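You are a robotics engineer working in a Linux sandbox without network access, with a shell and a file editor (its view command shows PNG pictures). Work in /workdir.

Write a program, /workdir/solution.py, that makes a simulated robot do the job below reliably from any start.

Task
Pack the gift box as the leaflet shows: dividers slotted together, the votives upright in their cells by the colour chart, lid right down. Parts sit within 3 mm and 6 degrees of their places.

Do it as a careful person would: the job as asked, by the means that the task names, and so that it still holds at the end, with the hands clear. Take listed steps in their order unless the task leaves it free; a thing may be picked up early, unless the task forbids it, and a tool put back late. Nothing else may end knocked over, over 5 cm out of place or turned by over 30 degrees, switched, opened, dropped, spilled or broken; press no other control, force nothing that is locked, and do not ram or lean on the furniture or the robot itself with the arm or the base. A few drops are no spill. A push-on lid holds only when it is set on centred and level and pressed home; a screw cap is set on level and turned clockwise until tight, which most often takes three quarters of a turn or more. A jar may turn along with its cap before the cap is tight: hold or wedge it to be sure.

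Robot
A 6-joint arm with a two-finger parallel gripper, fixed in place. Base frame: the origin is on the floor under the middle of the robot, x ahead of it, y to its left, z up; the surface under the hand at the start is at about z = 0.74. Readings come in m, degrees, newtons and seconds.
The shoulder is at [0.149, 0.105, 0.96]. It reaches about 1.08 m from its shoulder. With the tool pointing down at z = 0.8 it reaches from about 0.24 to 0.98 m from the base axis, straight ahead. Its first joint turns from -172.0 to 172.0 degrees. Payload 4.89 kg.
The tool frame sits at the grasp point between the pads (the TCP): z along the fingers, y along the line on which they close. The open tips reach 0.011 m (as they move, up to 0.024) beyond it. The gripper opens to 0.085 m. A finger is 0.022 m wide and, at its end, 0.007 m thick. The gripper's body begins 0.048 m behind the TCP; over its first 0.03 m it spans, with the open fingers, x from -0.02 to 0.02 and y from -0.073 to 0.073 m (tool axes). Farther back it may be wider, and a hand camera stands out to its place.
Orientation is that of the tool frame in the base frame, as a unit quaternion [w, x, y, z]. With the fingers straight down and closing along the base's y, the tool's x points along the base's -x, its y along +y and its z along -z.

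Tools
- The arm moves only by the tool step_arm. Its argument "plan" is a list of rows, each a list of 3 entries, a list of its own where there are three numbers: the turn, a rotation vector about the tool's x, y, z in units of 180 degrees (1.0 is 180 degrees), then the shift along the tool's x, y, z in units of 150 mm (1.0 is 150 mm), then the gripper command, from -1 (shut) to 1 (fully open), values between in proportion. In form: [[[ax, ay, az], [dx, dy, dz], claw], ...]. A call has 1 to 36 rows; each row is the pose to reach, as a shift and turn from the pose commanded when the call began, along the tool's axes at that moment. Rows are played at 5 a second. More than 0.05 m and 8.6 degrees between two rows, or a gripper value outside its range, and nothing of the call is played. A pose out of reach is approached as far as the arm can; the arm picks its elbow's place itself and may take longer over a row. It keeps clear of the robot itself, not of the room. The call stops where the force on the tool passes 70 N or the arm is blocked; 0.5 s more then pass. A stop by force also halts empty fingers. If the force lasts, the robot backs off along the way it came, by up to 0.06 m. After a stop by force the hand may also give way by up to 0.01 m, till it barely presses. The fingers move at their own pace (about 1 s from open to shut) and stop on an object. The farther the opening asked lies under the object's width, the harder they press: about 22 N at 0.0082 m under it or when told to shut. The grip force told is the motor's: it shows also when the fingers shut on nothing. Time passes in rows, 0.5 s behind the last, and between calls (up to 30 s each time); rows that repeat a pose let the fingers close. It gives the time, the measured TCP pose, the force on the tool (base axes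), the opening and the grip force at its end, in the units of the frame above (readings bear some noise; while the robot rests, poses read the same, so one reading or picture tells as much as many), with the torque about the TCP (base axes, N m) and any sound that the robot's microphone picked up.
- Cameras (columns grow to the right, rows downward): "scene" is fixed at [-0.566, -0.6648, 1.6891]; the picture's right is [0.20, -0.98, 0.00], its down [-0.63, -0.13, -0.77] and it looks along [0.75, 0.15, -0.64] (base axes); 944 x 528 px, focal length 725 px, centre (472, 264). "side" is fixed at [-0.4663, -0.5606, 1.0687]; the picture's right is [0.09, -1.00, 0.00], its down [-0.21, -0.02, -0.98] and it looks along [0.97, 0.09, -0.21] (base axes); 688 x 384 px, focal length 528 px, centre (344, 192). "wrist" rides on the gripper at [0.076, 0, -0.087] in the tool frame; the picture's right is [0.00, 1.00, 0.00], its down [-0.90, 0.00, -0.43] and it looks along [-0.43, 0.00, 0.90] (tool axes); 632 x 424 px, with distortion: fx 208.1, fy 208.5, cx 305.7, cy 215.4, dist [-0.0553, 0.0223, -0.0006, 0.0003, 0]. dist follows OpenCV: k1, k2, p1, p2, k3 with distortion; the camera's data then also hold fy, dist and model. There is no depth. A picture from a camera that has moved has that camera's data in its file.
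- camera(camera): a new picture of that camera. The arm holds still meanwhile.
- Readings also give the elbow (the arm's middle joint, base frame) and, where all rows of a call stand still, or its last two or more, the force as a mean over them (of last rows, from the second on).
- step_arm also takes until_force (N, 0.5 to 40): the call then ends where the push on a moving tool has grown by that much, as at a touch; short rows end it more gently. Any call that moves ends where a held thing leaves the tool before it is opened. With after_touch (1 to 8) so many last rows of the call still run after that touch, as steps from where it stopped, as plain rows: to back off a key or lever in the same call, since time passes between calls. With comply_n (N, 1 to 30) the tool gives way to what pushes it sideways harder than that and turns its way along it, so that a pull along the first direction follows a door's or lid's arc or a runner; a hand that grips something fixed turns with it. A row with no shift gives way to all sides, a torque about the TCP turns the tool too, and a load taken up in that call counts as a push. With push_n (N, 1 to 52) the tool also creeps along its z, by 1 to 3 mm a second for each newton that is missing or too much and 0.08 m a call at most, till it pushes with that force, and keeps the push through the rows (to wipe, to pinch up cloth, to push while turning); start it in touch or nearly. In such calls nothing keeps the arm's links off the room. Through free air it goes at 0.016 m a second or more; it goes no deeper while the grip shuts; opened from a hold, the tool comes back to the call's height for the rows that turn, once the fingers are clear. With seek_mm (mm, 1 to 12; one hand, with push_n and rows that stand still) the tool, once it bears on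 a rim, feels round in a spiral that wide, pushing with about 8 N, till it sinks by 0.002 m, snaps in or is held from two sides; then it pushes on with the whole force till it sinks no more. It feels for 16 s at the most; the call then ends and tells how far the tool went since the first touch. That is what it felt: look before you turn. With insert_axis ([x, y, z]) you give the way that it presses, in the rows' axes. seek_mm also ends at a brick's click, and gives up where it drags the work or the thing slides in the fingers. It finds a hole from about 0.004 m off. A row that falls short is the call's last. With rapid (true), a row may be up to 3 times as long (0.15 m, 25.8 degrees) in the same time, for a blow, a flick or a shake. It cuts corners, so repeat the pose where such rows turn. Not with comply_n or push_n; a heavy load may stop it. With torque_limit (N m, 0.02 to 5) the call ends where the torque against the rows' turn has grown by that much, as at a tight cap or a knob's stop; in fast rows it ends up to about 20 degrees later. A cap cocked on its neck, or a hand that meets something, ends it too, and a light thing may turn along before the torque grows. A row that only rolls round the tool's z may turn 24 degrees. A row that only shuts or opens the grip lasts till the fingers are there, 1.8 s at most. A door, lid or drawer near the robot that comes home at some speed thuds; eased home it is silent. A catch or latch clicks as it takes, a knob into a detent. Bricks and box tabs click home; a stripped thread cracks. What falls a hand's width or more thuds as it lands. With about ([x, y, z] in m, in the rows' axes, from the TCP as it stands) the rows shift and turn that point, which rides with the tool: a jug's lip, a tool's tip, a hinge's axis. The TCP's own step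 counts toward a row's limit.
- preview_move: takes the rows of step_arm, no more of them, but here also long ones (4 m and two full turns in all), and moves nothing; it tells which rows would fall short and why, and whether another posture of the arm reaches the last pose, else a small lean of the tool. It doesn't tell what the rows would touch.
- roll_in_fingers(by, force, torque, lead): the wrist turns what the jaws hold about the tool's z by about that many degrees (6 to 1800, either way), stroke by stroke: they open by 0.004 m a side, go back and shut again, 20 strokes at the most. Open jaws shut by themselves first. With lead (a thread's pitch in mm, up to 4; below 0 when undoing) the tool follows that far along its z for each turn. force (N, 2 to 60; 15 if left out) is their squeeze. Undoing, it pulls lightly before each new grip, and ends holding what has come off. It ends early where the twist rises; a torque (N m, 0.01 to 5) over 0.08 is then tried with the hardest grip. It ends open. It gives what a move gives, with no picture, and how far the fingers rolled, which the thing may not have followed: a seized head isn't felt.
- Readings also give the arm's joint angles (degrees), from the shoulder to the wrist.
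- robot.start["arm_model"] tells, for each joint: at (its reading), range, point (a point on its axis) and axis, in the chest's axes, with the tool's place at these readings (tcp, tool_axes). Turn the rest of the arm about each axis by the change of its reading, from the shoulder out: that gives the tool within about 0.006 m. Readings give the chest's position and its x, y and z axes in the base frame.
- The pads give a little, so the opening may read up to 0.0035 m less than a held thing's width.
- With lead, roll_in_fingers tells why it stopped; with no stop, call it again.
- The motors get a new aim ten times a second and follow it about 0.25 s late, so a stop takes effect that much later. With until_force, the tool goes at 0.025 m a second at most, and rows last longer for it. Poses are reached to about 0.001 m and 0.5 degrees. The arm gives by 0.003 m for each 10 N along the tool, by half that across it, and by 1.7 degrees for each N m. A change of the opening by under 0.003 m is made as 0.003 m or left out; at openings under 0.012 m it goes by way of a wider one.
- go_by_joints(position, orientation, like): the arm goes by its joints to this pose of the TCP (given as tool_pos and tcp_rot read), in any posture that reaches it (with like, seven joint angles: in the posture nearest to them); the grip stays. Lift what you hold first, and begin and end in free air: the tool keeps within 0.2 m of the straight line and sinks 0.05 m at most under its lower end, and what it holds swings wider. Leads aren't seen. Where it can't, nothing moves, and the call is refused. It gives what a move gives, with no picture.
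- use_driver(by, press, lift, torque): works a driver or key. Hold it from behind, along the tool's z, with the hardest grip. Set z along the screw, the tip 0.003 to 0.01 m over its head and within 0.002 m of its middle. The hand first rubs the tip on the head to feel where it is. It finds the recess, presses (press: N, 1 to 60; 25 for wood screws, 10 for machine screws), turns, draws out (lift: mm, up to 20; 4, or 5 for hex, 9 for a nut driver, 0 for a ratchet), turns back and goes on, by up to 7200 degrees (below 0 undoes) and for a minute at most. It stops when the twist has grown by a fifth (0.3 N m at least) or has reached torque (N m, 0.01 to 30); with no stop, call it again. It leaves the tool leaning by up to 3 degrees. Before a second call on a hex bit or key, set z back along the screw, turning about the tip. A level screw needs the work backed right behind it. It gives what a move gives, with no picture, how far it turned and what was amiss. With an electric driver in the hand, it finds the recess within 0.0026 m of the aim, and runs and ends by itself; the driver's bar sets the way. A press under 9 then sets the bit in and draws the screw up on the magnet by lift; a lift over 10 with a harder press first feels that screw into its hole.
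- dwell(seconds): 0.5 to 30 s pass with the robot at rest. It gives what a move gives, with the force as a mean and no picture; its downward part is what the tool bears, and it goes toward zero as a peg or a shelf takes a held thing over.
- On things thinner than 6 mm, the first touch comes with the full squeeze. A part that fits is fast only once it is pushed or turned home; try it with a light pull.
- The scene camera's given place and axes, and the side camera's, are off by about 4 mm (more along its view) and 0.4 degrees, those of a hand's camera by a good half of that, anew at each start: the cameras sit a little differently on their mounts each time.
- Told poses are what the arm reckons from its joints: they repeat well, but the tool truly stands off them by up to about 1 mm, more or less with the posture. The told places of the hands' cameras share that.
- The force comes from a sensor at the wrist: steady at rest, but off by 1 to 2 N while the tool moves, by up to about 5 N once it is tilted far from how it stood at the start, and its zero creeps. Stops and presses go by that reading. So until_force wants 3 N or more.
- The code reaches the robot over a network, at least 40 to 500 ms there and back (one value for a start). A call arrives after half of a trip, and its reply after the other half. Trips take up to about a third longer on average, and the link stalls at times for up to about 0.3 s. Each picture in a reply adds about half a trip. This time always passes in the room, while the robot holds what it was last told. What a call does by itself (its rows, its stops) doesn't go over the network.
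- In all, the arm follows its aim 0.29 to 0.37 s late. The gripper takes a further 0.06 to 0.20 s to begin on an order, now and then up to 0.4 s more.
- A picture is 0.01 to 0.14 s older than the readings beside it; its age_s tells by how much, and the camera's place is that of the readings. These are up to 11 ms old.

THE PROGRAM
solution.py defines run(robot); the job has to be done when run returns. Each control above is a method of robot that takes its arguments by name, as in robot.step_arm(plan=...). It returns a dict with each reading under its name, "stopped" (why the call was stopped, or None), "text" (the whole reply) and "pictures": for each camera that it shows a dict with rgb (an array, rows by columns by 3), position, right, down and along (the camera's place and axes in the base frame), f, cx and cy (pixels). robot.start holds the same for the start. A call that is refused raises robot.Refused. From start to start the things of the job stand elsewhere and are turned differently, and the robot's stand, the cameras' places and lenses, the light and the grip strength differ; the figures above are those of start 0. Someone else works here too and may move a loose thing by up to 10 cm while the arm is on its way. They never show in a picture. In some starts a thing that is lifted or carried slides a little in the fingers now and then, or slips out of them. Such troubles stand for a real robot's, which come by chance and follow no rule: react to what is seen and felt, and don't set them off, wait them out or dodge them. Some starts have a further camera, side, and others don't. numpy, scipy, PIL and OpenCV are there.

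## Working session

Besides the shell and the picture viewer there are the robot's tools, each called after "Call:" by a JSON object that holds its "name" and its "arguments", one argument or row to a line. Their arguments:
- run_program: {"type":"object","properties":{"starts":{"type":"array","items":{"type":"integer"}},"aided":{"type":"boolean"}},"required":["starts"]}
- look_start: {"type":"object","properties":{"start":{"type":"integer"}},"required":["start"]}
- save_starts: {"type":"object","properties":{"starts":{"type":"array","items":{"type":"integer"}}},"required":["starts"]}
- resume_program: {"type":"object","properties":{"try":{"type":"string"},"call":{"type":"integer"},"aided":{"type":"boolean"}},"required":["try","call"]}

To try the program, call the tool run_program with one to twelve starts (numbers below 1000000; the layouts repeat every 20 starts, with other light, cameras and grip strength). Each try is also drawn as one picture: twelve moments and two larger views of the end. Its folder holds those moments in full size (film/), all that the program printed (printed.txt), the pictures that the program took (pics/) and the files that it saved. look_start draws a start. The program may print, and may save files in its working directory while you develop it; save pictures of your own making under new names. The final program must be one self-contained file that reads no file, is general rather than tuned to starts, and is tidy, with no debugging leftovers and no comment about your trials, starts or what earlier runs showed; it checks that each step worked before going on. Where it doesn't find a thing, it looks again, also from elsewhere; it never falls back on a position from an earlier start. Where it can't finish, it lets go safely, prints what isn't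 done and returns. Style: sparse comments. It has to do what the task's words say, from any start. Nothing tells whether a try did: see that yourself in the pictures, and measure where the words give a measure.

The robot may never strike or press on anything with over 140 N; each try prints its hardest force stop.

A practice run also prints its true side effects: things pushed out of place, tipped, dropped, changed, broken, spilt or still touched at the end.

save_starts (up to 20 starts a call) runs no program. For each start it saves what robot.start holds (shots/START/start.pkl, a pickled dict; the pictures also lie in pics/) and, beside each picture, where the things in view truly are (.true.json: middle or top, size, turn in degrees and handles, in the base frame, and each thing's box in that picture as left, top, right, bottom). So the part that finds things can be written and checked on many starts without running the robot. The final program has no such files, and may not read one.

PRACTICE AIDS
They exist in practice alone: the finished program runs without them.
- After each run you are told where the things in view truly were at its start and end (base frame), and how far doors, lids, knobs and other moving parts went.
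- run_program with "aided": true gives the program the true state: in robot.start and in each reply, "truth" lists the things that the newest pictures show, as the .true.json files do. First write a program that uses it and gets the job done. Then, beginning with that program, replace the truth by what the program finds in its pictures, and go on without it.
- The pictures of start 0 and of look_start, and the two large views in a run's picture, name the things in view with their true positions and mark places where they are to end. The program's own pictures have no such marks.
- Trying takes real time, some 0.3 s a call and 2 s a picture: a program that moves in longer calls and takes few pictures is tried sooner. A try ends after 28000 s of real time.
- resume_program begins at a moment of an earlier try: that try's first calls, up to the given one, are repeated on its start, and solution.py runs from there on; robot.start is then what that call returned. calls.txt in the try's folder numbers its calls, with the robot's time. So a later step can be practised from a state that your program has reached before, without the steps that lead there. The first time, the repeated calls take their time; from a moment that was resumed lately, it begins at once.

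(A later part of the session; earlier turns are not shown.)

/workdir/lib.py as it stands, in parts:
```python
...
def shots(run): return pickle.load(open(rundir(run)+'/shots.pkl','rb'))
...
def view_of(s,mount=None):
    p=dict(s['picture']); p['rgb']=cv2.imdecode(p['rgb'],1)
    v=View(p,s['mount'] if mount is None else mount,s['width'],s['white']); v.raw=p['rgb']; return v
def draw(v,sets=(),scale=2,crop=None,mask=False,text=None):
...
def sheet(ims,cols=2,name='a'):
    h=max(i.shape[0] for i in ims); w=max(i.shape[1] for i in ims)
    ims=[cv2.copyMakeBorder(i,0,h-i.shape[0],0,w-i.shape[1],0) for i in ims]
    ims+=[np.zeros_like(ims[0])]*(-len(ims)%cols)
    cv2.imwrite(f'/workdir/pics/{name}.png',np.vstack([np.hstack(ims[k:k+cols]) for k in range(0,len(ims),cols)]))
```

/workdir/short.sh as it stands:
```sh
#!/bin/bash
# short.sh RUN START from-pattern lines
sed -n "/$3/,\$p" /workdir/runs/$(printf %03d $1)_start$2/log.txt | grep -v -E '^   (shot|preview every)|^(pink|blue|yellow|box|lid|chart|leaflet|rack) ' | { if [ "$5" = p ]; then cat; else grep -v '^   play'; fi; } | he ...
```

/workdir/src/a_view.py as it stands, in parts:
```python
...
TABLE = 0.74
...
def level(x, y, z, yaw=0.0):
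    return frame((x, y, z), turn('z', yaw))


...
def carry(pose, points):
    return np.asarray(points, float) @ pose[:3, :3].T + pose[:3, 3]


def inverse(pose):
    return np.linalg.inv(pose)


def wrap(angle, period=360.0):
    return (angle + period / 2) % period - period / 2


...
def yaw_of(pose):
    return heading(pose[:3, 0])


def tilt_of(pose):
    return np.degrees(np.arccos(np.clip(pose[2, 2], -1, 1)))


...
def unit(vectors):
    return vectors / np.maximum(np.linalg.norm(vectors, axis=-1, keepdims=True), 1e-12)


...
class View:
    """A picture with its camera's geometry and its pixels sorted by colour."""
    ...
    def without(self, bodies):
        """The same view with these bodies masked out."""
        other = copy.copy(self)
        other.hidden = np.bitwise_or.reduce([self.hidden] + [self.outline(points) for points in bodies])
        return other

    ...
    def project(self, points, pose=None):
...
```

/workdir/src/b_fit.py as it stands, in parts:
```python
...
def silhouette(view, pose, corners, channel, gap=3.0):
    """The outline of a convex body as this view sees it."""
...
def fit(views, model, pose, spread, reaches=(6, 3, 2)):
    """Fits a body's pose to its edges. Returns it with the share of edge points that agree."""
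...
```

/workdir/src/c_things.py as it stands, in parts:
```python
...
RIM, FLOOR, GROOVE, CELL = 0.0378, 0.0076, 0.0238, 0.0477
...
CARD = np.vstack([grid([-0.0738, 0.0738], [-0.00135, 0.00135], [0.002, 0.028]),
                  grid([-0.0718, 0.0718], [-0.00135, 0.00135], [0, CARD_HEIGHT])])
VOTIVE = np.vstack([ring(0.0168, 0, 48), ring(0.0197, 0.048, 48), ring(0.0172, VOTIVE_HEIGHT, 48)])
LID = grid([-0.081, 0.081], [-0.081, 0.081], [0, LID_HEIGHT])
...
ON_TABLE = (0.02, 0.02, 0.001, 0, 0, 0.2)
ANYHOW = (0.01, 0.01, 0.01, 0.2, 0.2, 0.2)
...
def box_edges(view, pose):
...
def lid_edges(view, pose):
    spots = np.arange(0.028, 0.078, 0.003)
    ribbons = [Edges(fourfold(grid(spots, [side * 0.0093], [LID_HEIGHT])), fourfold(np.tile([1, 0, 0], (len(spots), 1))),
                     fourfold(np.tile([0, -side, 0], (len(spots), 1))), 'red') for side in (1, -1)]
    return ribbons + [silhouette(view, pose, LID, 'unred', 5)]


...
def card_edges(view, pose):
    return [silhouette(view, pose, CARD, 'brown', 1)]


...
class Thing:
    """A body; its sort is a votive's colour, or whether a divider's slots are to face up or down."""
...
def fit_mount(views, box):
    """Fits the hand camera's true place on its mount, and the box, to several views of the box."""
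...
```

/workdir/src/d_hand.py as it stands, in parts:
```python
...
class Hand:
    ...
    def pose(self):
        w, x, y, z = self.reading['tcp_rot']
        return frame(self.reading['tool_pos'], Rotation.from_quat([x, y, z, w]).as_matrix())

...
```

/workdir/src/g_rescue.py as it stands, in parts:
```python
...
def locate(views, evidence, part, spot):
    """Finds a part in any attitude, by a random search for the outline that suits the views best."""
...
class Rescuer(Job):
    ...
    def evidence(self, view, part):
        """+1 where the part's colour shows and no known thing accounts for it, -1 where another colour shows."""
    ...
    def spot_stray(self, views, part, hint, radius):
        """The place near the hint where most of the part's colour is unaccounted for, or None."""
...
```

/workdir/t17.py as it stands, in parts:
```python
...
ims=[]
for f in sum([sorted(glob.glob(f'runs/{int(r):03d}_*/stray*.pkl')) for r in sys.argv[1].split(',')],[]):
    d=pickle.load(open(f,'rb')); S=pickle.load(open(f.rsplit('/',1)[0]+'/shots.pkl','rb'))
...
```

View /workdir/runs/019_start54/film.png

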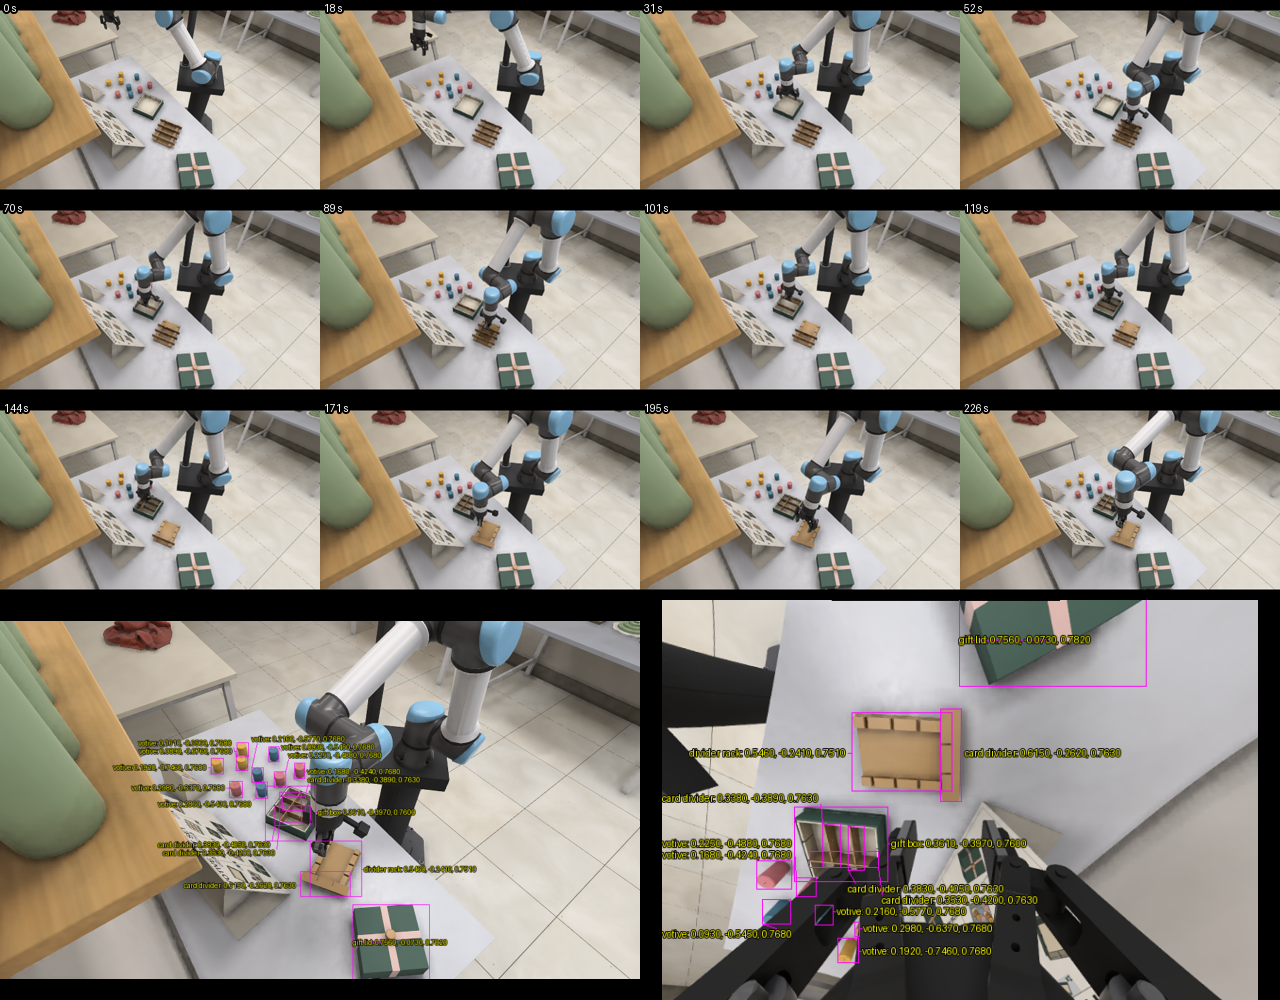

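```bash
cd /workdir && ls runs/019_start52 runs/019_start52/pics | head -120 | tr '\n' ' '; echo; tail -75 runs/019_start52/calls.txt | cut -c1-200
```

```text
runs/019_start52: calls.txt film film.png pics printed.txt solution.py  runs/019_start52/pics: 000_scene.json 000_scene.png 000_side.json 000_side.png 000_wrist.json 000_wrist.png 002_wrist.json 002_wrist.png 005_wrist.json 005_wrist.png 007_wrist.json 007_wrist.png 010_wrist.json 010_wrist.png 012_wrist.json 012_wrist.png 015_wrist.json 015_wrist.png 017_wrist.json 017_wrist.png 020_wrist.json 020_wrist.png 022_wrist.json 022_wrist.png 025_wrist.json 025_wrist.png 027_wrist.json 027_wrist.png 030_wrist.json 030_wrist.png 033_wrist.json 033_wrist.png 035_wrist.json 035_wrist.png 039_wrist.json 039_wrist.png 046_wrist.json 046_wrist.png 061_wrist.json 061_wrist.png 065_wrist.json 065_wrist.png 069_wrist.json 069_wrist.png 076_wrist.json 076_wrist.png 091_wrist.json 091_wrist.png 095_wrist.json 095_wrist.png 098_wrist.json 098_wrist.png 103_wrist.json 103_wrist.png 117_wrist.json 117_wrist.png 120_wrist.json 120_wrist.png 123_wrist.json 123_wrist.png 128_wrist.json 128_wrist.png 142_wrist.json 142_wrist.png 144_wrist.json 144_wrist.png 147_wrist.json 147_wrist.png 151_wrist.json 151_wrist.png 156_wrist.json 156_wrist.png 158_wrist.json 158_wrist.png 162_wrist.json 162_wrist.png 165_wrist.json 165_wrist.png 171_wrist.json 171_wrist.png 173_wrist.json 173_wrist.png 176_wrist.json 176_wrist.png 180_wrist.json 180_wrist.png 185_wrist.json 185_wrist.png 187_wrist.json 187_wrist.png 191_wrist.json 191_wrist.png 194_wrist.json 194_wrist.png 199_wrist.json 199_wrist.png 202_wrist.json 202_wrist.png 205_wrist.json 205_wrist.png 208_wrist.json 208_wrist.png 214_wrist.json 214_wrist.png 216_wrist.json 216_wrist.png 219_wrist.json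 219_wrist.png 222_wrist.json 222_wrist.png 228_wrist.json 
231 418.2 s step_arm
232 420.6 s step_arm
233 420.8 s camera
234 422.8 s step_arm
235 427.5 s step_arm
236 427.7 s camera
237 429.5 s step_arm
238 432.5 s step_arm
239 434.0 s step_arm
240 435.6 s step_arm
241 435.9 s camera
242 439.2 s step_arm
243 439.4 s camera
244 442.0 s step_arm
245 442.3 s camera
246 445.2 s step_arm
247 445.4 s camera
248 449.7 s step_arm
249 449.9 s camera
250 451.4 s step_arm
251 451.6 s camera
252 452.0 s preview_move
253 455.6 s step_arm
254 455.9 s camera
255 457.7 s step_arm
256 460.0 s step_arm
257 460.2 s camera
258 462.3 s step_arm
259 467.1 s step_arm
260 467.4 s camera
261 469.4 s step_arm
262 471.6 s step_arm
263 477.3 s step_arm
264 479.1 s step_arm
265 481.2 s step_arm
266 484.4 s step_arm
267 484.6 s camera
268 487.6 s step_arm
269 487.9 s camera
270 491.2 s step_arm
271 491.5 s camera
272 491.9 s preview_move
273 494.9 s step_arm
274 497.7 s step_arm
275 499.5 s step_arm
276 501.3 s step_arm
277 502.9 s step_arm
278 507.2 s step_arm
279 507.4 s camera
280 510.0 s step_arm
281 510.2 s camera
282 513.2 s step_arm
283 513.4 s camera
284 517.6 s step_arm
285 517.8 s camera
286 519.3 s step_arm
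287 519.5 s camera
288 519.9 s preview_move
289 523.0 s step_arm
290 523.2 s camera
291 524.9 s step_arm
292 527.3 s step_arm
293 527.5 s camera
294 529.5 s step_arm
295 533.2 s step_arm
296 533.4 s camera
297 535.5 s step_arm
298 539.1 s step_arm
299 540.9 s step_arm
300 542.8 s step_arm
301 545.3 s step_arm
302 547.0 s step_arm
303 548.7 s step_arm
304 548.9 s camera
305 550.9 s step_arm
```

```bash
cd /workdir && python3 -c "
import cv2,numpy as np
ims=[cv2.imread(f'runs/019_start52/pics/{k}_wrist.png') for k in (251,257,260,267,293,296)]
ims=[cv2.putText(i,str(k),(5,20),0,.7,(0,0,255),2) for i,k in zip(ims,(251,257,260,267,293,296))]
cv2.imwrite('pics/a.png',np.vstack([np.hstack(ims[:3]),np.hstack(ims[3:])]))
"; cat runs/019_start52/pics/260_wrist.json runs/019_start52/pics/296_wrist.json | tr -d ' \n' | cut -c1-900
```

```text
[ WARN:0@0.027] global loadsave.cpp:275 findDecoder imread_('runs/019_start52/pics/257_wrist.png'): can't open/read file: check file path/integrity
[ WARN:0@0.027] global loadsave.cpp:275 findDecoder imread_('runs/019_start52/pics/260_wrist.png'): can't open/read file: check file path/integrity
[ WARN:0@0.036] global loadsave.cpp:275 findDecoder imread_('runs/019_start52/pics/293_wrist.png'): can't open/read file: check file path/integrity
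[ WARN:0@0.036] global loadsave.cpp:275 findDecoder imread_('runs/019_start52/pics/296_wrist.png'): can't open/read file: check file path/integrity
Traceback (most recent call last):
  File "<string>", line 5, in <module>
    cv2.imwrite('pics/a.png',np.vstack([np.hstack(ims[:3]),np.hstack(ims[3:])]))
                                        ~~~~~~~~~^^^^^^^^^
ValueError: all the input arrays must have same number of dimensions, but the array at index 0 has 3 dimension(s) and the array at index 1 has 1 dimension(s)
cat: runs/019_start52/pics/260_wrist.json: No such file or directory
cat: runs/019_start52/pics/296_wrist.json: No such file or directory
```

View /workdir/pics/a.png

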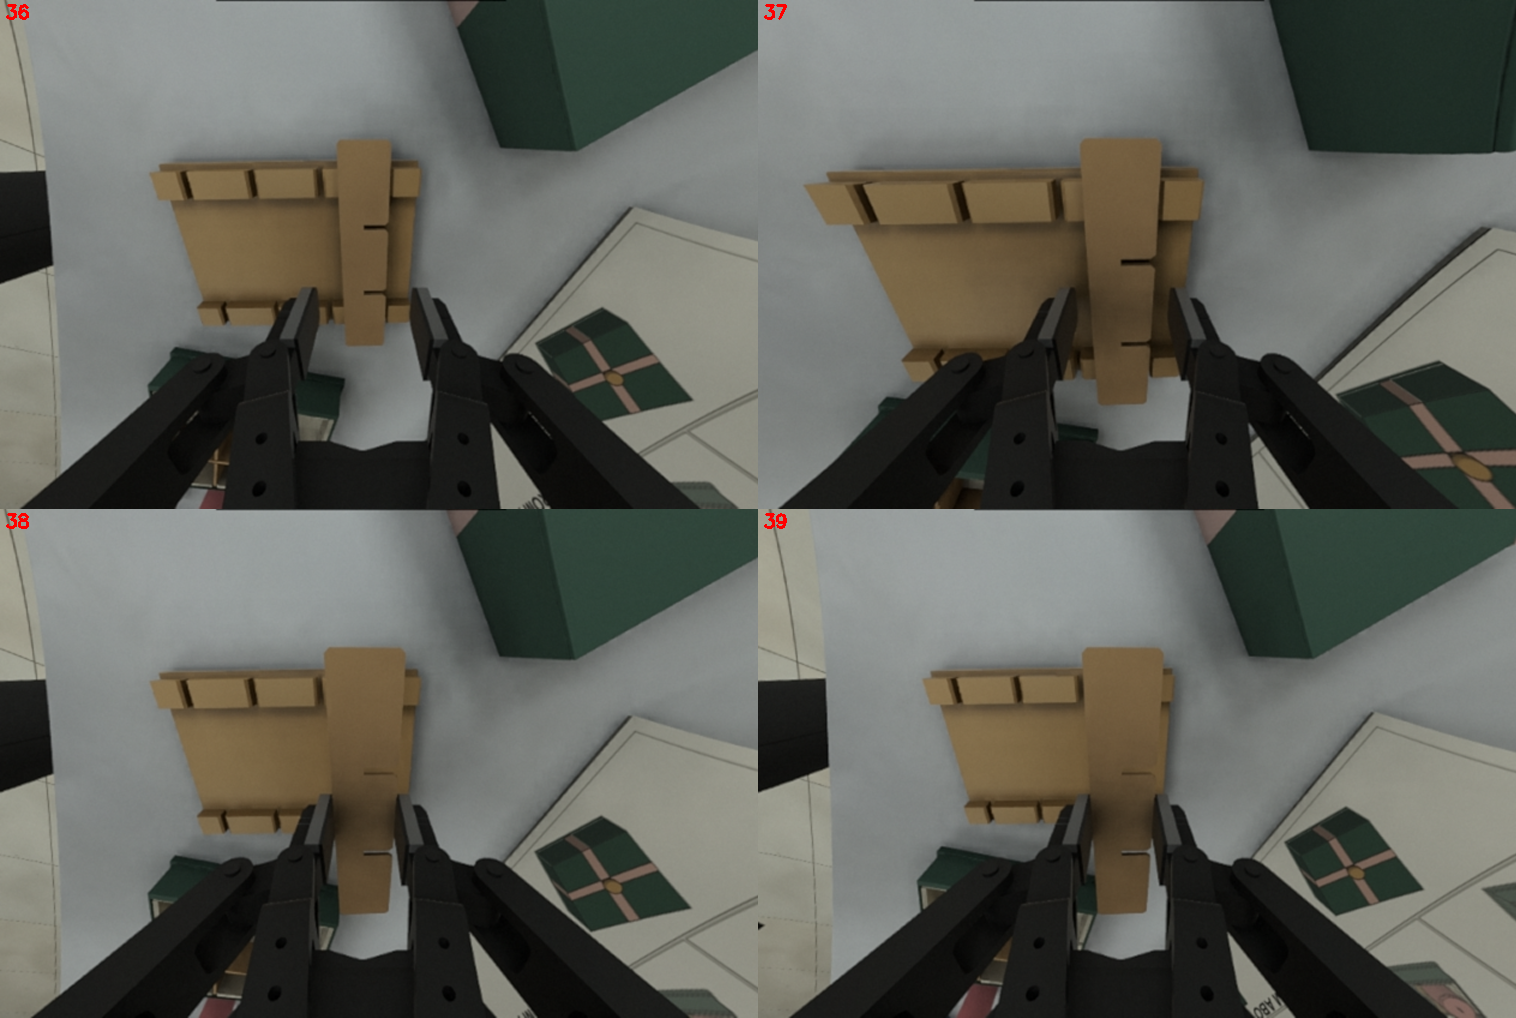

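```bash
cd /workdir && ls runs/019_start52/pics | grep png | tail -22 | tr '\n' ' '; python3 -c "
import cv2,numpy as np,glob
fs=sorted(glob.glob('runs/019_start52/pics/*_wrist.png'))[-16:]
print(fs)
pick=[fs[k] for k in (1,3,4,5,14,15)]
ims=[cv2.putText(cv2.imread(f),f[-13:-10],(5,20),0,.7,(0,0,255),2) for f in pick]
cv2.imwrite('pics/a.png',np.vstack([np.hstack(ims[:3]),np.hstack(ims[3:])]))
"
```

```text
276_wrist.png 281_wrist.png 283_wrist.png 285_wrist.png 287_wrist.png 289_wrist.png 292_wrist.png 295_wrist.png 298_wrist.png 301_wrist.png 309_wrist.png 311_wrist.png 313_wrist.png 322_wrist.png 324_wrist.png 326_wrist.png 328_wrist.png 330_wrist.png 333_wrist.png 336_wrist.png 340_wrist.png 348_wrist.png ['runs/019_start52/pics/292_wrist.png', 'runs/019_start52/pics/295_wrist.png', 'runs/019_start52/pics/298_wrist.png', 'runs/019_start52/pics/301_wrist.png', 'runs/019_start52/pics/309_wrist.png', 'runs/019_start52/pics/311_wrist.png', 'runs/019_start52/pics/313_wrist.png', 'runs/019_start52/pics/322_wrist.png', 'runs/019_start52/pics/324_wrist.png', 'runs/019_start52/pics/326_wrist.png', 'runs/019_start52/pics/328_wrist.png', 'runs/019_start52/pics/330_wrist.png', 'runs/019_start52/pics/333_wrist.png', 'runs/019_start52/pics/336_wrist.png', 'runs/019_start52/pics/340_wrist.png', 'runs/019_start52/pics/348_wrist.png']
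```

View /workdir/pics/a.png

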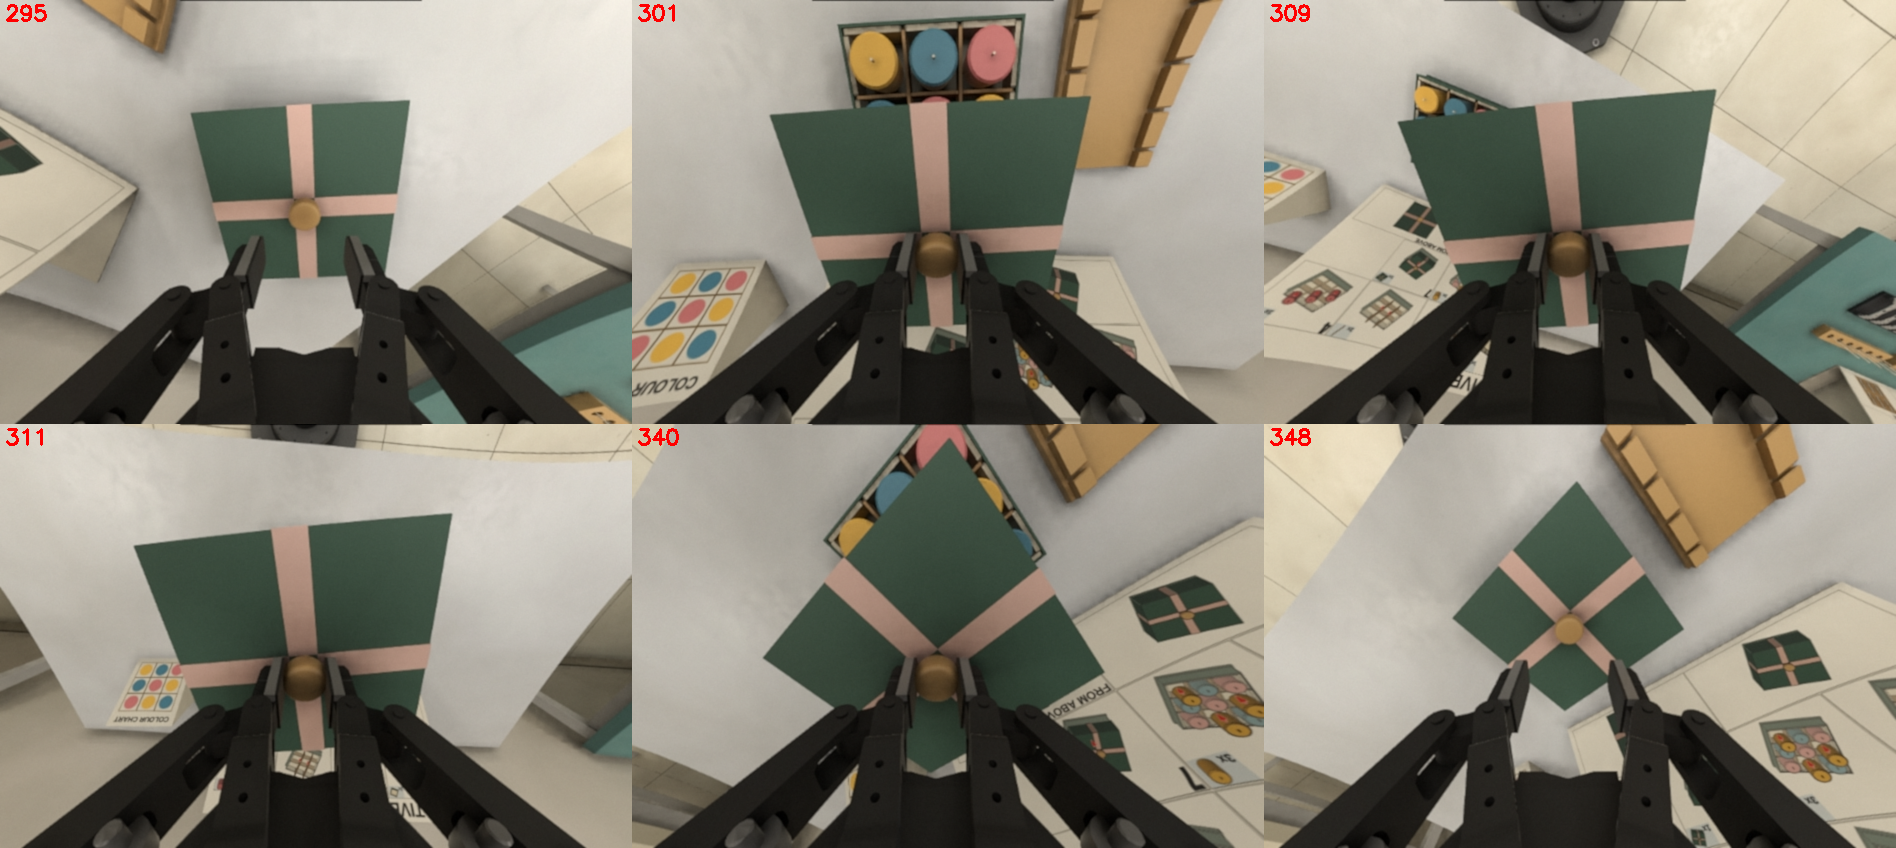

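```bash
cd /workdir && cat > probe.py <<'EOF'
import numpy as np
def run(robot):
    s = robot.start
    print(s['text'][:500])
    r = robot.camera(camera='scene')
    r2 = robot.camera(camera='wrist')
    seen=set()
    for rr in (r, r2):
        t = rr.get('truth') or []
        if isinstance(t, dict): t = t.get('things') or t
        if isinstance(t, dict): t = sum([v if isinstance(v, list) else v.get('things', []) for v in t.values()], [])
        for x in t:
            if x['name'] != 'leaflet' and (x['name'],tuple(x['centre'])) not in seen:
                seen.add((x['name'],tuple(x['centre'])))
                print(x['name'], x['centre'], x.get('yaw'), x.get('tilt'))
EOF
cp probe.py solution.py
```

```text
(no output)
```

Call:
{"name": "resume_program", "arguments": {
  "try": "019_start52",
  "call": 262,
  "aided": true
}}

```text
start 52: the program ran to its end; ended at 472 s after 2 calls; force stops 0; side effects: gift lid is still touched; picture: runs/020_start52/film.png
truly, at the start (base frame, m): gift box middle [0.416, -0.362, 0.76], turned 139.0 degrees; card divider middle [0.48, -0.169, 0.767], turned -129.0 degrees; card divider middle [0.511, -0.194, 0.767], turned -129.0 degrees; card divider middle [0.542, -0.219, 0.767], turned -129.0 degrees; card divider middle [0.573, -0.245, 0.767], turned -129.0 degrees; votive middle [0.234, -0.438, 0.768], turned 86.0 degrees; votive middle [0.358, -0.499, 0.768], turned 134.0 degrees; votive middle [0.357, -0.594, 0.768], turned 18.0 degrees; votive middle [0.201, -0.349, 0.768], turned -26.0 degrees; votive middle [0.149, -0.481, 0.768], turned 24.0 degrees; votive middle [0.291, -0.54, 0.768], turned 32.0 degrees; votive middle [0.034, -0.614, 0.768], turned -20.0 degrees; votive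 middle [0.201, -0.529, 0.768], turned 16.0 degrees; votive middle [0.285, -0.709, 0.768], turned -148.0 degrees; gift lid middle [0.769, -0.1, 0.782], turned -95.0 degrees; divider rack middle [0.527, -0.207, 0.751], turned -129.0 degrees
truly, at the end (base frame, m): gift box middle [0.419, -0.364, 0.76], turned 139.0 degrees; card divider middle [0.437, -0.38, 0.763], turned 49.0 degrees; card divider middle [0.401, -0.349, 0.763], turned 49.0 degrees; card divider middle [0.403, -0.383, 0.763], turned 139.0 degrees; card divider middle [0.435, -0.346, 0.763], turned 139.0 degrees; votive middle [0.419, -0.364, 0.776], turned 71.0 degrees; votive middle [0.424, -0.432, 0.776], turned 119.0 degrees; votive middle [0.414, -0.298, 0.776], turned 3.0 degrees; votive middle [0.388, -0.401, 0.776], turned -42.0 degrees; votive middle [0.384, -0.333, 0.776], turned 24.0 degrees; votive middle [0.487, -0.36, 0.776], turned 17.0 degrees; votive middle [0.352, -0.37, 0.776], turned -5.0 degrees; votive middle [0.455, -0.397, 0.776], turned 16.0 degrees; votive middle [0.45, -0.328, 0.776], turned -163.0 degrees; gift lid middle [0.419, -0.365, 0.825], turned -128.0 degrees; divider rack middle [0.528, -0.207, 0.751], turned -130.0 degrees
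t: 471.6
tool_pos: [0.4196, -0.3644, 0.872]
tcp_rot: [-0.007, 0.373, 0.928, 0.002]
contact_force: [-0.2, 0.4, -1.0]
torque: [-0.06, -0.03, -0.01]
gripper_width: 0.0257
gripper_force: 36.1
joint angles: [-60.4, 13.9, 0.0, 117.1, 130.3, 90.3, -16.6]
elbow: [0.1159, -0.085, 1.3732]
joints allow a turn about the tool's z of: [190.0, -150.0]
chest position: [-0.0001, 0.0003, 0.9601]
chest axes: [[1.0, 0.0, 0.0], [0.0, 1.0, 0.0], [0.0, 0.0, 1.0]]
stopped in row 5: the force on the tool changed by as m
gift box [0.419, -0.364, 0.76] 139.0 0
card divider [0.437, -0.38, 0.763] 49.0 0
card divider [0.401, -0.349, 0.763] 49.0 0
card divider [0.403, -0.383, 0.763] 139.0 180
card divider [0.435, -0.346, 0.763] 139.0 180
votive [0.419, -0.364, 0.776] 71.0 0
votive [0.424, -0.432, 0.776] 119.0 0
votive [0.414, -0.298, 0.776] 3.0 0
votive [0.388, -0.401, 0.776] -42.0 0
votive [0.384, -0.333, 0.776] 24.0 0
votive [0.487, -0.36, 0.776] 17.0 0
votive [0.352, -0.37, 0.776] -5.0 0
votive [0.455, -0.397, 0.776] 16.0 0
votive [0.45, -0.328, 0.776] -163.0 0
gift lid [0.418, -0.365, 0.825] -128.0 1
divider rack [0.528, -0.207, 0.751] -130.0 0
gift lid [0.419, -0.365, 0.825] -128.0 1
```

```bash
cd /workdir && cat > t24.py <<'EOF'
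from lib import *
import glob
def pic(run,f):
    p=json.load(open(f.replace('.png','.json'))); p['rgb']=cv2.imread(f)[...,::-1]; return p
fs=sorted(glob.glob('runs/019_start52/pics/*_wrist.png'))
print([f[-13:-10] for f in fs[:14]])
P=[pic(0,f) for f in fs]
print(P[1].keys())
white=View(P[1]).white
box=level(0.416,-0.362,0.74,139)
for k in range(4,12):
    v=View(P[k],np.eye(4),0.085,white); print(k,ps(v.tool))
EOF
python3 t24.py
```

```text
['000', '002', '005', '007', '010', '012', '015', '017', '020', '022', '025', '027', '030', '033']
dict_keys(['position', 'right', 'down', 'along', 'f', 'cx', 'cy', 'fy', 'dist', 'model', 'age_s', 'rgb'])
4 (0.1982,-0.5169,1.0897) yaw 110.97 tilt 179.6
5 (0.2540,-0.6865,1.0398) yaw 141.67 tilt 162.2
6 (0.4113,-0.3631,0.8982) yaw 126.82 tilt 179.6
7 (0.4154,-0.3636,0.8402) yaw 66.83 tilt 179.6
8 (0.4154,-0.3640,0.8504) yaw 126.48 tilt 164.9
9 (0.4156,-0.3635,0.8399) yaw -173.09 tilt 180.0
10 (0.5231,-0.1811,1.0904) yaw 160.71 tilt 179.8
11 (0.4180,-0.3639,1.0905) yaw 139.26 tilt 180.0
```

```bash
cd /workdir && cat > t24.py <<'EOF'
from lib import *
import glob
def pic(f):
    p=json.load(open(f.replace('.png','.json'))); p['rgb']=cv2.imread(f)[...,::-1]; return p
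fs=sorted(glob.glob('runs/019_start52/pics/*_wrist.png'))
P={int(f[-13:-10]):pic(f) for f in fs}
white=View(P[2]).white
box=level(0.416,-0.362,0.74,139)
vs=[View(P[k],np.eye(4),0.085,white) for k in (15,17,20,22)]
mount,box,ag=fit_mount(vs,box); print(ps(box),ag)
box=level(0.419,-0.364,0.74,139)
v=View(P[292],mount,0.085,white); print('292',ps(v.tool)); b,s=fit([v],box_edges,box,ON_TABLE,(10,5,2)); print(ps(b),s)
lid=level(0.769,-0.1,0.74,-95)
for k in (295,298):
    v=View(P[k],mount,0.05,white); l,s=fit([v],lid_edges,lid,(0.02,0.02,0,0,0,0.2),(9,4,2)); print(k,ps(l),s,ps(v.tool))
held=inverse(v.tool)@l
ims=[]
for k in (301,309,311):
    v=View(P[k],mount,0.0255,white); v.raw=P[k]['rgb']
    l,s=fit([v],lid_edges,v.tool@held,ANYHOW); print(k,ps(l),s,'pred',ps(v.tool@held), 'tool',ps(v.tool))
    sets=[(carry(l,e.points),(0,255,0)) for e in lid_edges(v,l)]
    if k==301:
        w=v.without([carry(v.tool@held,LID*1.08)]+[carry(b@level(x,y,FLOOR),VOTIVE*1.05) for x in (-CELL,0,CELL) for y in (-CELL,0,CELL)])
        b2,s=fit([w],box_edges,b,(0.01,0.01,0.0005,0,0,0.1),(4,2)); print('box',ps(b2),s)
        sets+=[(carry(b2,e.points),(0,0,255)) for e in box_edges(v,b2)]
    ims.append(draw(v,sets,scale=2,crop=(100,0,532,300)))
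sheet(ims[:2])
EOF
python3 t24.py
```

```text
(0.4168,-0.3628,0.7403) yaw 139.18 tilt 0.0 [1.0, 1.0, 1.0, 1.0]
292 (0.4198,-0.3640,0.8798) yaw 126.97 tilt 169.9
(0.4194,-0.3643,0.7397) yaw 139.32 tilt 0.0 0.8582995951417004
295 (0.7697,-0.0999,0.7400) yaw -94.52 tilt 0.0 0.936 (0.7709,-0.0996,0.8842) yaw 172.48 tilt 179.7
298 (0.7696,-0.1000,0.7400) yaw -94.53 tilt 0.0 0.9135802469135802 (0.7700,-0.1002,0.8295) yaw 172.45 tilt 179.6
301 (0.4720,-0.4134,0.8200) yaw -130.43 tilt 0.6 0.8611111111111112 pred (0.4711,-0.4125,0.8198) yaw -130.47 tilt 0.2 tool (0.4713,-0.4133,0.9093) yaw 136.52 tilt 179.6
box (0.4193,-0.3643,0.7398) yaw 139.31 tilt 0.0 1.0
309 (0.5263,-0.1820,1.0007) yaw -103.82 tilt 1.4 0.8666666666666667 pred (0.5251,-0.1808,1.0006) yaw -106.07 tilt 0.5 tool (0.5258,-0.1805,1.0901) yaw 160.92 tilt 180.0
311 (0.4191,-0.3659,0.9997) yaw -125.89 tilt 0.9 0.9205020920502092 pred (0.4185,-0.3644,0.9998) yaw -128.12 tilt 0.6 tool (0.4196,-0.3649,1.0893) yaw 138.86 tilt 179.7
```

```bash
cd /workdir && for f in runs/01[2-8]_start*/log.txt; do if grep -q 'slipped' $f && ! grep -q DROPPED $f; then echo == $f; grep -B5 -m1 'slipped' $f | grep -v shot | cut -c1-190; fi; done; echo; sed -n 95,104p runs/019_start54/calls.txt | tr '\n' ';'; echo; ./short.sh 18 48 GRIP 14; ./short.sh 18 49 DROPPED 22
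```

```text
== runs/014_start37/log.txt
  sight pink votive 1.0 [0.1 0.2 0. ] 0.0 #38 [truth-est [ 0.1 -0.2  0. ] yaw 0.0 tilt 0]
   play 2 {} 238.6 (0.3389,-0.3686,0.7949) yaw 117.74 tilt 180.0 miss [0.1 0.3 0.2] 0.06 [-0.2, -0.7, 0.8] 0.0385 
  grip 0.0385 27.0
   play 13 {} 240.3 (0.3622,-0.3559,0.8749) yaw 124.56 tilt 179.8 miss [-177.1  -97.5    0.4] 52.04 [-0.3, -0.5, 0.0] 0.0 stopped in row 5: the held thing left the tool; the commanded pose i
SETBACK the pink votive slipped out of the fingers 240.3
== runs/017_start44/log.txt
  sight divider (slots down) 1.0 [-0.1  0.   0. ] 0.6 #26 [truth-est [-0.3 -0.3 -0.6] yaw 0.6 tilt 180]
   play 2 {} 162.2 (0.6272,-0.1572,0.7862) yaw 70.30 tilt 179.7 miss [-0.  -0.3 -0.2] 0.19 [0.9, 0.0, -0.4] 0.0024 
  grip 0.0024 26.6
   play 5 {} 163.9 (0.6265,-0.1568,0.8109) yaw 70.30 tilt 179.7 miss [-0.7  0.2 -0.4] 0.12 [0.4, -0.7, -0.6] 0.0024 
   play 15 {} 165.7 (0.5759,-0.1878,0.8533) yaw 90.16 tilt 179.8 miss [136.6  85.5  26.9] 53.89 [1.4, -0.9, 0.0] 0.0 stopped in row 6: the held thing left the tool; the commanded pose is 
SETBACK the divider (slots down) slipped out of the fingers 165.7

95 166.0 s camera;96 167.9 s step_arm;97 169.7 s step_arm;98 171.5 s step_arm;99 174.3 s step_arm;100 174.4 s camera;101 176.8 s step_arm;102 176.9 s camera;103 179.8 s step_arm;104 179.9 s camera;
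GRIP light 2.32 0.046 [0.04  0.018 0.015] lean 10
  grip 0.0325 11.6
  option -1.34 (0.4607,-0.0612,0.7748) yaw -126.72 tilt 135.0 73 0.0434 0.0007
   preview would fall short: row 3, 4, 5 (row 3: the arm would meet the robot's body; short by 0.013 m and 7.0 degrees; no clear posture reaches the last pose from here; it do
DROPPED divider (slots up) 0.06 64.1
SETBACK the divider (slots up) slipped out of the fingers
  refit rack 0.65 shift [-0.2  0.1  0.5] 2.62 #18 [truth-est [ 0.2  0.5 -0.5] yaw 0.4 tilt 0]
  slot -0.06 1.0 1.0 [0.01 0.01] 0.3 #18 [truth-est [ 0.7  0.2 -0.5] yaw 0.4 tilt 180]
  slot -0.02 1.0 1.0 [0.02 0.02] 0.4 #18 [truth-est [ 0.7  0.1 -0.5] yaw 0.4 tilt 180]
  slot 0.02 1.0 1.0 [0.38 0.41] 0.6 #18 [truth-est [ 0.6 -0.2 -0.4] yaw 0.4 tilt 0]
  slot 0.06 0.31 0.5 [0.03 0.03] 11.6 #18 [truth-est [ 3.1 -9.8  9.3] yaw -10.0 tilt 0]
  stray density 0.0 -0.049 -0.691
  stray density 0.0 -0.199 -0.841
  stray density 0.02 0.451 -0.141
  slots [0.52 0.93]
STRAY divider (slots up) (0.5061,-0.1106,0.7585) yaw 28.64 tilt 0.7  [-0.3  0.7  3.5] yaw 0.4 tilt 0]
  option 5.11 (0.5065,-0.1108,0.7952) yaw -151.36 tilt 179.3 53 0.0081 0.0315
GRIP  5.13 0.014 [0.    0.    0.037] lean 1
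  grip 0.0024 33.3
  refit rack 0.63 shift [ 1.5 -1.3  0.5] 0.03 #30 [truth-est [-1.3  1.8 -1. ] yaw 0.4 tilt 0]
  held 0.54 [-0.3  0.2  0. ] [0.   0.   0.16] #30 [truth-est [0.4 0.5 3.3] yaw -0.7 tilt 0]
   pressed -8.2 [0.2, 1.5, 6.5]
   pressed 0.0 [-0.6, 1.0, 5.6]
  seated [ 0.1 -0.  -4.7] [-0.6, 1.0, 5.6]
  refit rack 0.67 shift [-1.1  0.9  0.6] 2.45 #34 [truth-est [ 0.8 -0.2 -0.6] yaw 0.5 tilt 0]
  slot -0.06 1.0 1.0 [0.02 0.01] 0.5 #34 [truth-est [ 0.4 -0.4 -0.7] yaw 0.5 tilt 180]
```

```bash
cd /workdir && ls runs/018_start49/ runs/018_start47 runs/018_start48 runs/018_start44 | grep -E 'stray|:' | tr '\n' ' '; cat t18.py; cat t23.py | head -40
```

```text
runs/018_start44: stray25.pkl runs/018_start47: stray102.pkl stray110.pkl stray118.pkl stray126.pkl stray134.pkl stray142.pkl stray150.pkl stray158.pkl stray166.pkl stray174.pkl stray19.pkl stray34.pkl stray46.pkl stray54.pkl stray62.pkl stray70.pkl stray78.pkl stray86.pkl stray94.pkl runs/018_start48: stray25.pkl runs/018_start49/: stray105.pkl stray117.pkl stray129.pkl stray141.pkl stray153.pkl stray165.pkl stray177.pkl stray189.pkl stray201.pkl stray213.pkl stray225.pkl stray23.pkl stray237.pkl stray45.pkl stray57.pkl stray69.pkl stray81.pkl stray93.pkl from lib import *
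def marks(v,pose,m):
    sets=[]
    for e in m(v,pose):
        pts,pix,nor,found=trace(v,pose,e,2)
        miss=np.abs(((v.project(carry(pose,pts))-pix)*nor).sum(1))
        ok=found&(miss<1)
        sets+=[(carry(pose,pts[ok]),(0,255,0)),(carry(pose,pts[~ok]),(0,0,255))]
    return sets
if __name__=='__main__':
  ims=[]
  for r,i in (('14.29',72),('14.36',67)):
    S=shots(r); s=S[i]; v=view_of(s)
    t=[t for t in s['truth'] if t['name']=='gift lid'][0]
    pose=level(*t['centre'][:2],TABLE,t['yaw'])
    pose,share=Thing('lid',pose).measure(v)
    ims.append(draw(v,marks(v,pose,lid_edges),scale=1.2,text=f'{r} {share:.2f}'))
  for r,i in (('14.32',65),('14.35',74)):
    S=shots(r); s=S[i]; v=view_of(s)
    sets=[]
    for t in [t for t in s['truth'] if t['name']=='votive']:
        pose=level(*t['centre'][:2],TABLE+FLOOR)
        col=max(COLOURS,key=lambda c:v.share(c,carry(pose,ring(.012,VOTIVE_HEIGHT,12))))
        m=votive_edges(col,.035)
        pose,share=fit([v],m,pose,(0.01,0.01,0,0,0,0),(5,2))
        sets+=marks(v,pose,m)
    ims.append(draw(v,sets,scale=2.4,crop=(150,60,466,272),text=f'{r}'))
  sheet(ims,2)
from lib import *
import re,lib
sets=pickle.load(open('/tmp/sets.pkl','rb'))
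items=[];near=[]
for name,views,box,vs in sets[:14]:
    for pose in vs:
        if pose[2,3]<.745:
            col=max(COLOURS,key=lambda c:np.nanmean([v.share(c,carry(pose,ring(.012,.05,12))) for v in views]))
            items.append((views,pose,col))
for d in sorted(glob.glob('runs/014_*'))[:5]:
    S=pickle.load(open(d+'/shots.pkl','rb'))
    for l in open(d+'/log.txt'):
        if m:=re.match(r'  sight (\w+) votive.*#(\d+)',l):
            s=S[int(m[2])]; v=view_of(s)
            if not [t for t in s['truth'] if t['name']=='votive']: continue
            t=min([t for t in s['truth'] if t['name']=='votive'],key=lambda t:np.linalg.norm(t['centre'][:2]-v.tool[:2,3]))
            if np.linalg.norm(t['centre'][:2]-v.tool[:2,3])<.01: near.append(([v],level(*t['centre'][:2],TABLE),m[1]))
for rings in ([(.0175,0)],[(.0165,0)],[(.016,0)],[(.0155,0)],[(.015,0),(.0168,.003)],[(.0145,0),(.0165,.002)],[(.014,0),(.016,.002)],[(.015,0),(.017,.002)]):
    lib.VOTIVE=np.vstack([ring(r,z,48) for r,z in rings]+[ring(.0197,.048, 48), ring(.0172,.05, 48)])
    res=[]
    for its in (items,near):
        f=[(fit(v,votive_edges(c),p,(0.01,0.01,0,0,0,0),(3,2)),p) for v,p,c in its]
        res+=[np.percentile([a[1] for a,p in f],[0,10,50]).round(2),np.mean([apart(a[0],p)*1e3 for a,p in f]).round(2)]
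    print(rings,*res)
```

```bash
cd /workdir && cat > t25.py <<'EOF'
from lib import *
import os
class Fake(Rescuer):
    def __init__(s,things): s.things=things
    def everything(s): return list(s.things)
def cases(runs,kind='card'):
    for d in sorted(sum([glob.glob(f'runs/{r:03d}_*') for r in runs],[])):
        S=None; last=None
        for f in sorted(glob.glob(d+'/stray*.pkl'),key=lambda f:int(f.split('stray')[1][:-4])):
            c=pickle.load(open(f,'rb'))
            if c['part']['kind']!=kind: continue
            S=S or pickle.load(open(d+'/shots.pkl','rb'))
            ss=S[c['first']:c['first']+c['count']]
            things=[Thing(**t) for t in c['things']]
            truths={tuple(t['centre']):t for s in ss for t in s['truth'] if t['name']=='card divider'}
            known=[carry(t.pose,(0,0,.015)) for t in things if t.kind=='card']
            un=[t for t in truths.values() if all(np.linalg.norm(k-t['centre'])>.006 for k in known)]
            key=sorted(tuple(t['centre']) for t in un)
            if key==last or not un: continue
            last=key
            yield f[5:],[view_of(s) for s in ss],Fake(things),Thing(**c['part']),c,un
def report(pose,un):
    mid=carry(pose,(0,0,.015)); t=min(un,key=lambda t:np.linalg.norm(t['centre']-mid))
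    return f"err {np.round((t['centre']-mid)*1e3,1)} yaw {wrap(t['yaw']-yaw_of(pose),180):.1f} tilt {tilt_of(pose):.0f}/{t['tilt']} pitch {np.degrees(np.arcsin(pose[2,0])):.1f} z {t['centre'][2]}"
def bare_edges(view,pose):
    edges=silhouette(view,pose,CARD,'brown',1)
    pixels=view.project(carry(pose,edges.points))
    out=unit(pixels-view.project(carry(pose,edges.points+1e-3*edges.bright)))
    return [edges]
if __name__=='__main__':
  ims=[]
  for name,views,job,part,c,un in cases(eval(sys.argv[1])):
    spot=job.spot_stray(views,part,c['hint'] if c['spot'] is None else c['spot'],0.2)
    print(name,len(un),DEBUG['lines'][-1],np.round(un[0]['centre'],3),un[0]['tilt'])
    if spot is None: spot=np.array([*c['hint'][:2],TABLE+.025])
    t0=time.time(); pose=locate(views,[job.evidence(v,part) for v in views],part,spot)
    print('    locate',report(pose,un),round(time.time()-t0,1))
    for v in views[:2]:
        x,y=v.project(carry(pose,(0,0,.015))).astype(int); x=np.clip(x,110,520); y=np.clip(y,80,340)
        ims.append(draw(v,[(carry(pose,e.points)[::4],(0,0,255)) for e in card_edges(v,pose)],2,(x-110,y-80,x+110,y+80),text=name))
  sheet(ims,4)
EOF
python3 t25.py '[16,17,18]'
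```

```text
017_start44/stray32.pkl 1   stray density 0.37 0.591 -0.213 [ 0.613 -0.154  0.763] 90
    locate err [-0.3  1.2 -0.1] yaw -0.3 tilt 80/90 pitch 0.5 z 0.763 2.1
018_start44/stray25.pkl 1   stray density 0.06 0.487 -0.192 [ 0.508 -0.141  0.771] 6
    locate err [-3.3  0.7  5.7] yaw 1.6 tilt 175/6 pitch 2.1 z 0.771 1.6
018_start47/stray19.pkl 1   stray density 0.31 0.639 -0.285 [ 0.693 -0.256  0.763] 90
    locate err [-0.5 -1.2  0.3] yaw -0.1 tilt 98/90 pitch -0.5 z 0.763 1.9
018_start47/stray34.pkl 2   stray density 0.23 0.744 -0.184 [ 0.676 -0.209  0.755] 14
    locate err [ 0.2  0.3 -0.8] yaw -0.2 tilt 149/38 pitch -0.0 z 0.77 1.9
018_start47/stray46.pkl 2   stray density 0.59 0.668 -0.196 [ 0.67  -0.197  0.741] 90
    locate err [ 0.3 -0.1  1.6] yaw -0.5 tilt 82/90 pitch -0.6 z 0.741 1.5
018_start48/stray25.pkl 1   stray density 0.39 0.432 -0.183 [ 0.471 -0.138  0.763] 90
    locate err [-0.3  0.4  0.1] yaw 0.2 tilt 101/90 pitch -0.4 z 0.763 1.5
018_start49/stray23.pkl 1   stray density 0.03 0.452 -0.14 [ 0.506 -0.11   0.777] 0
    locate err [-0.1  0.6  2.8] yaw 0.2 tilt 1/0 pitch -0.1 z 0.777 1.6
018_start49/stray45.pkl 1   stray density 0.0 0.303 -0.33 [ 0.506 -0.098  0.773] 10
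    locate err [-16.7  23.7  34.7] yaw -26.6 tilt 172/10 pitch -1.6 z 0.773 1.3
```

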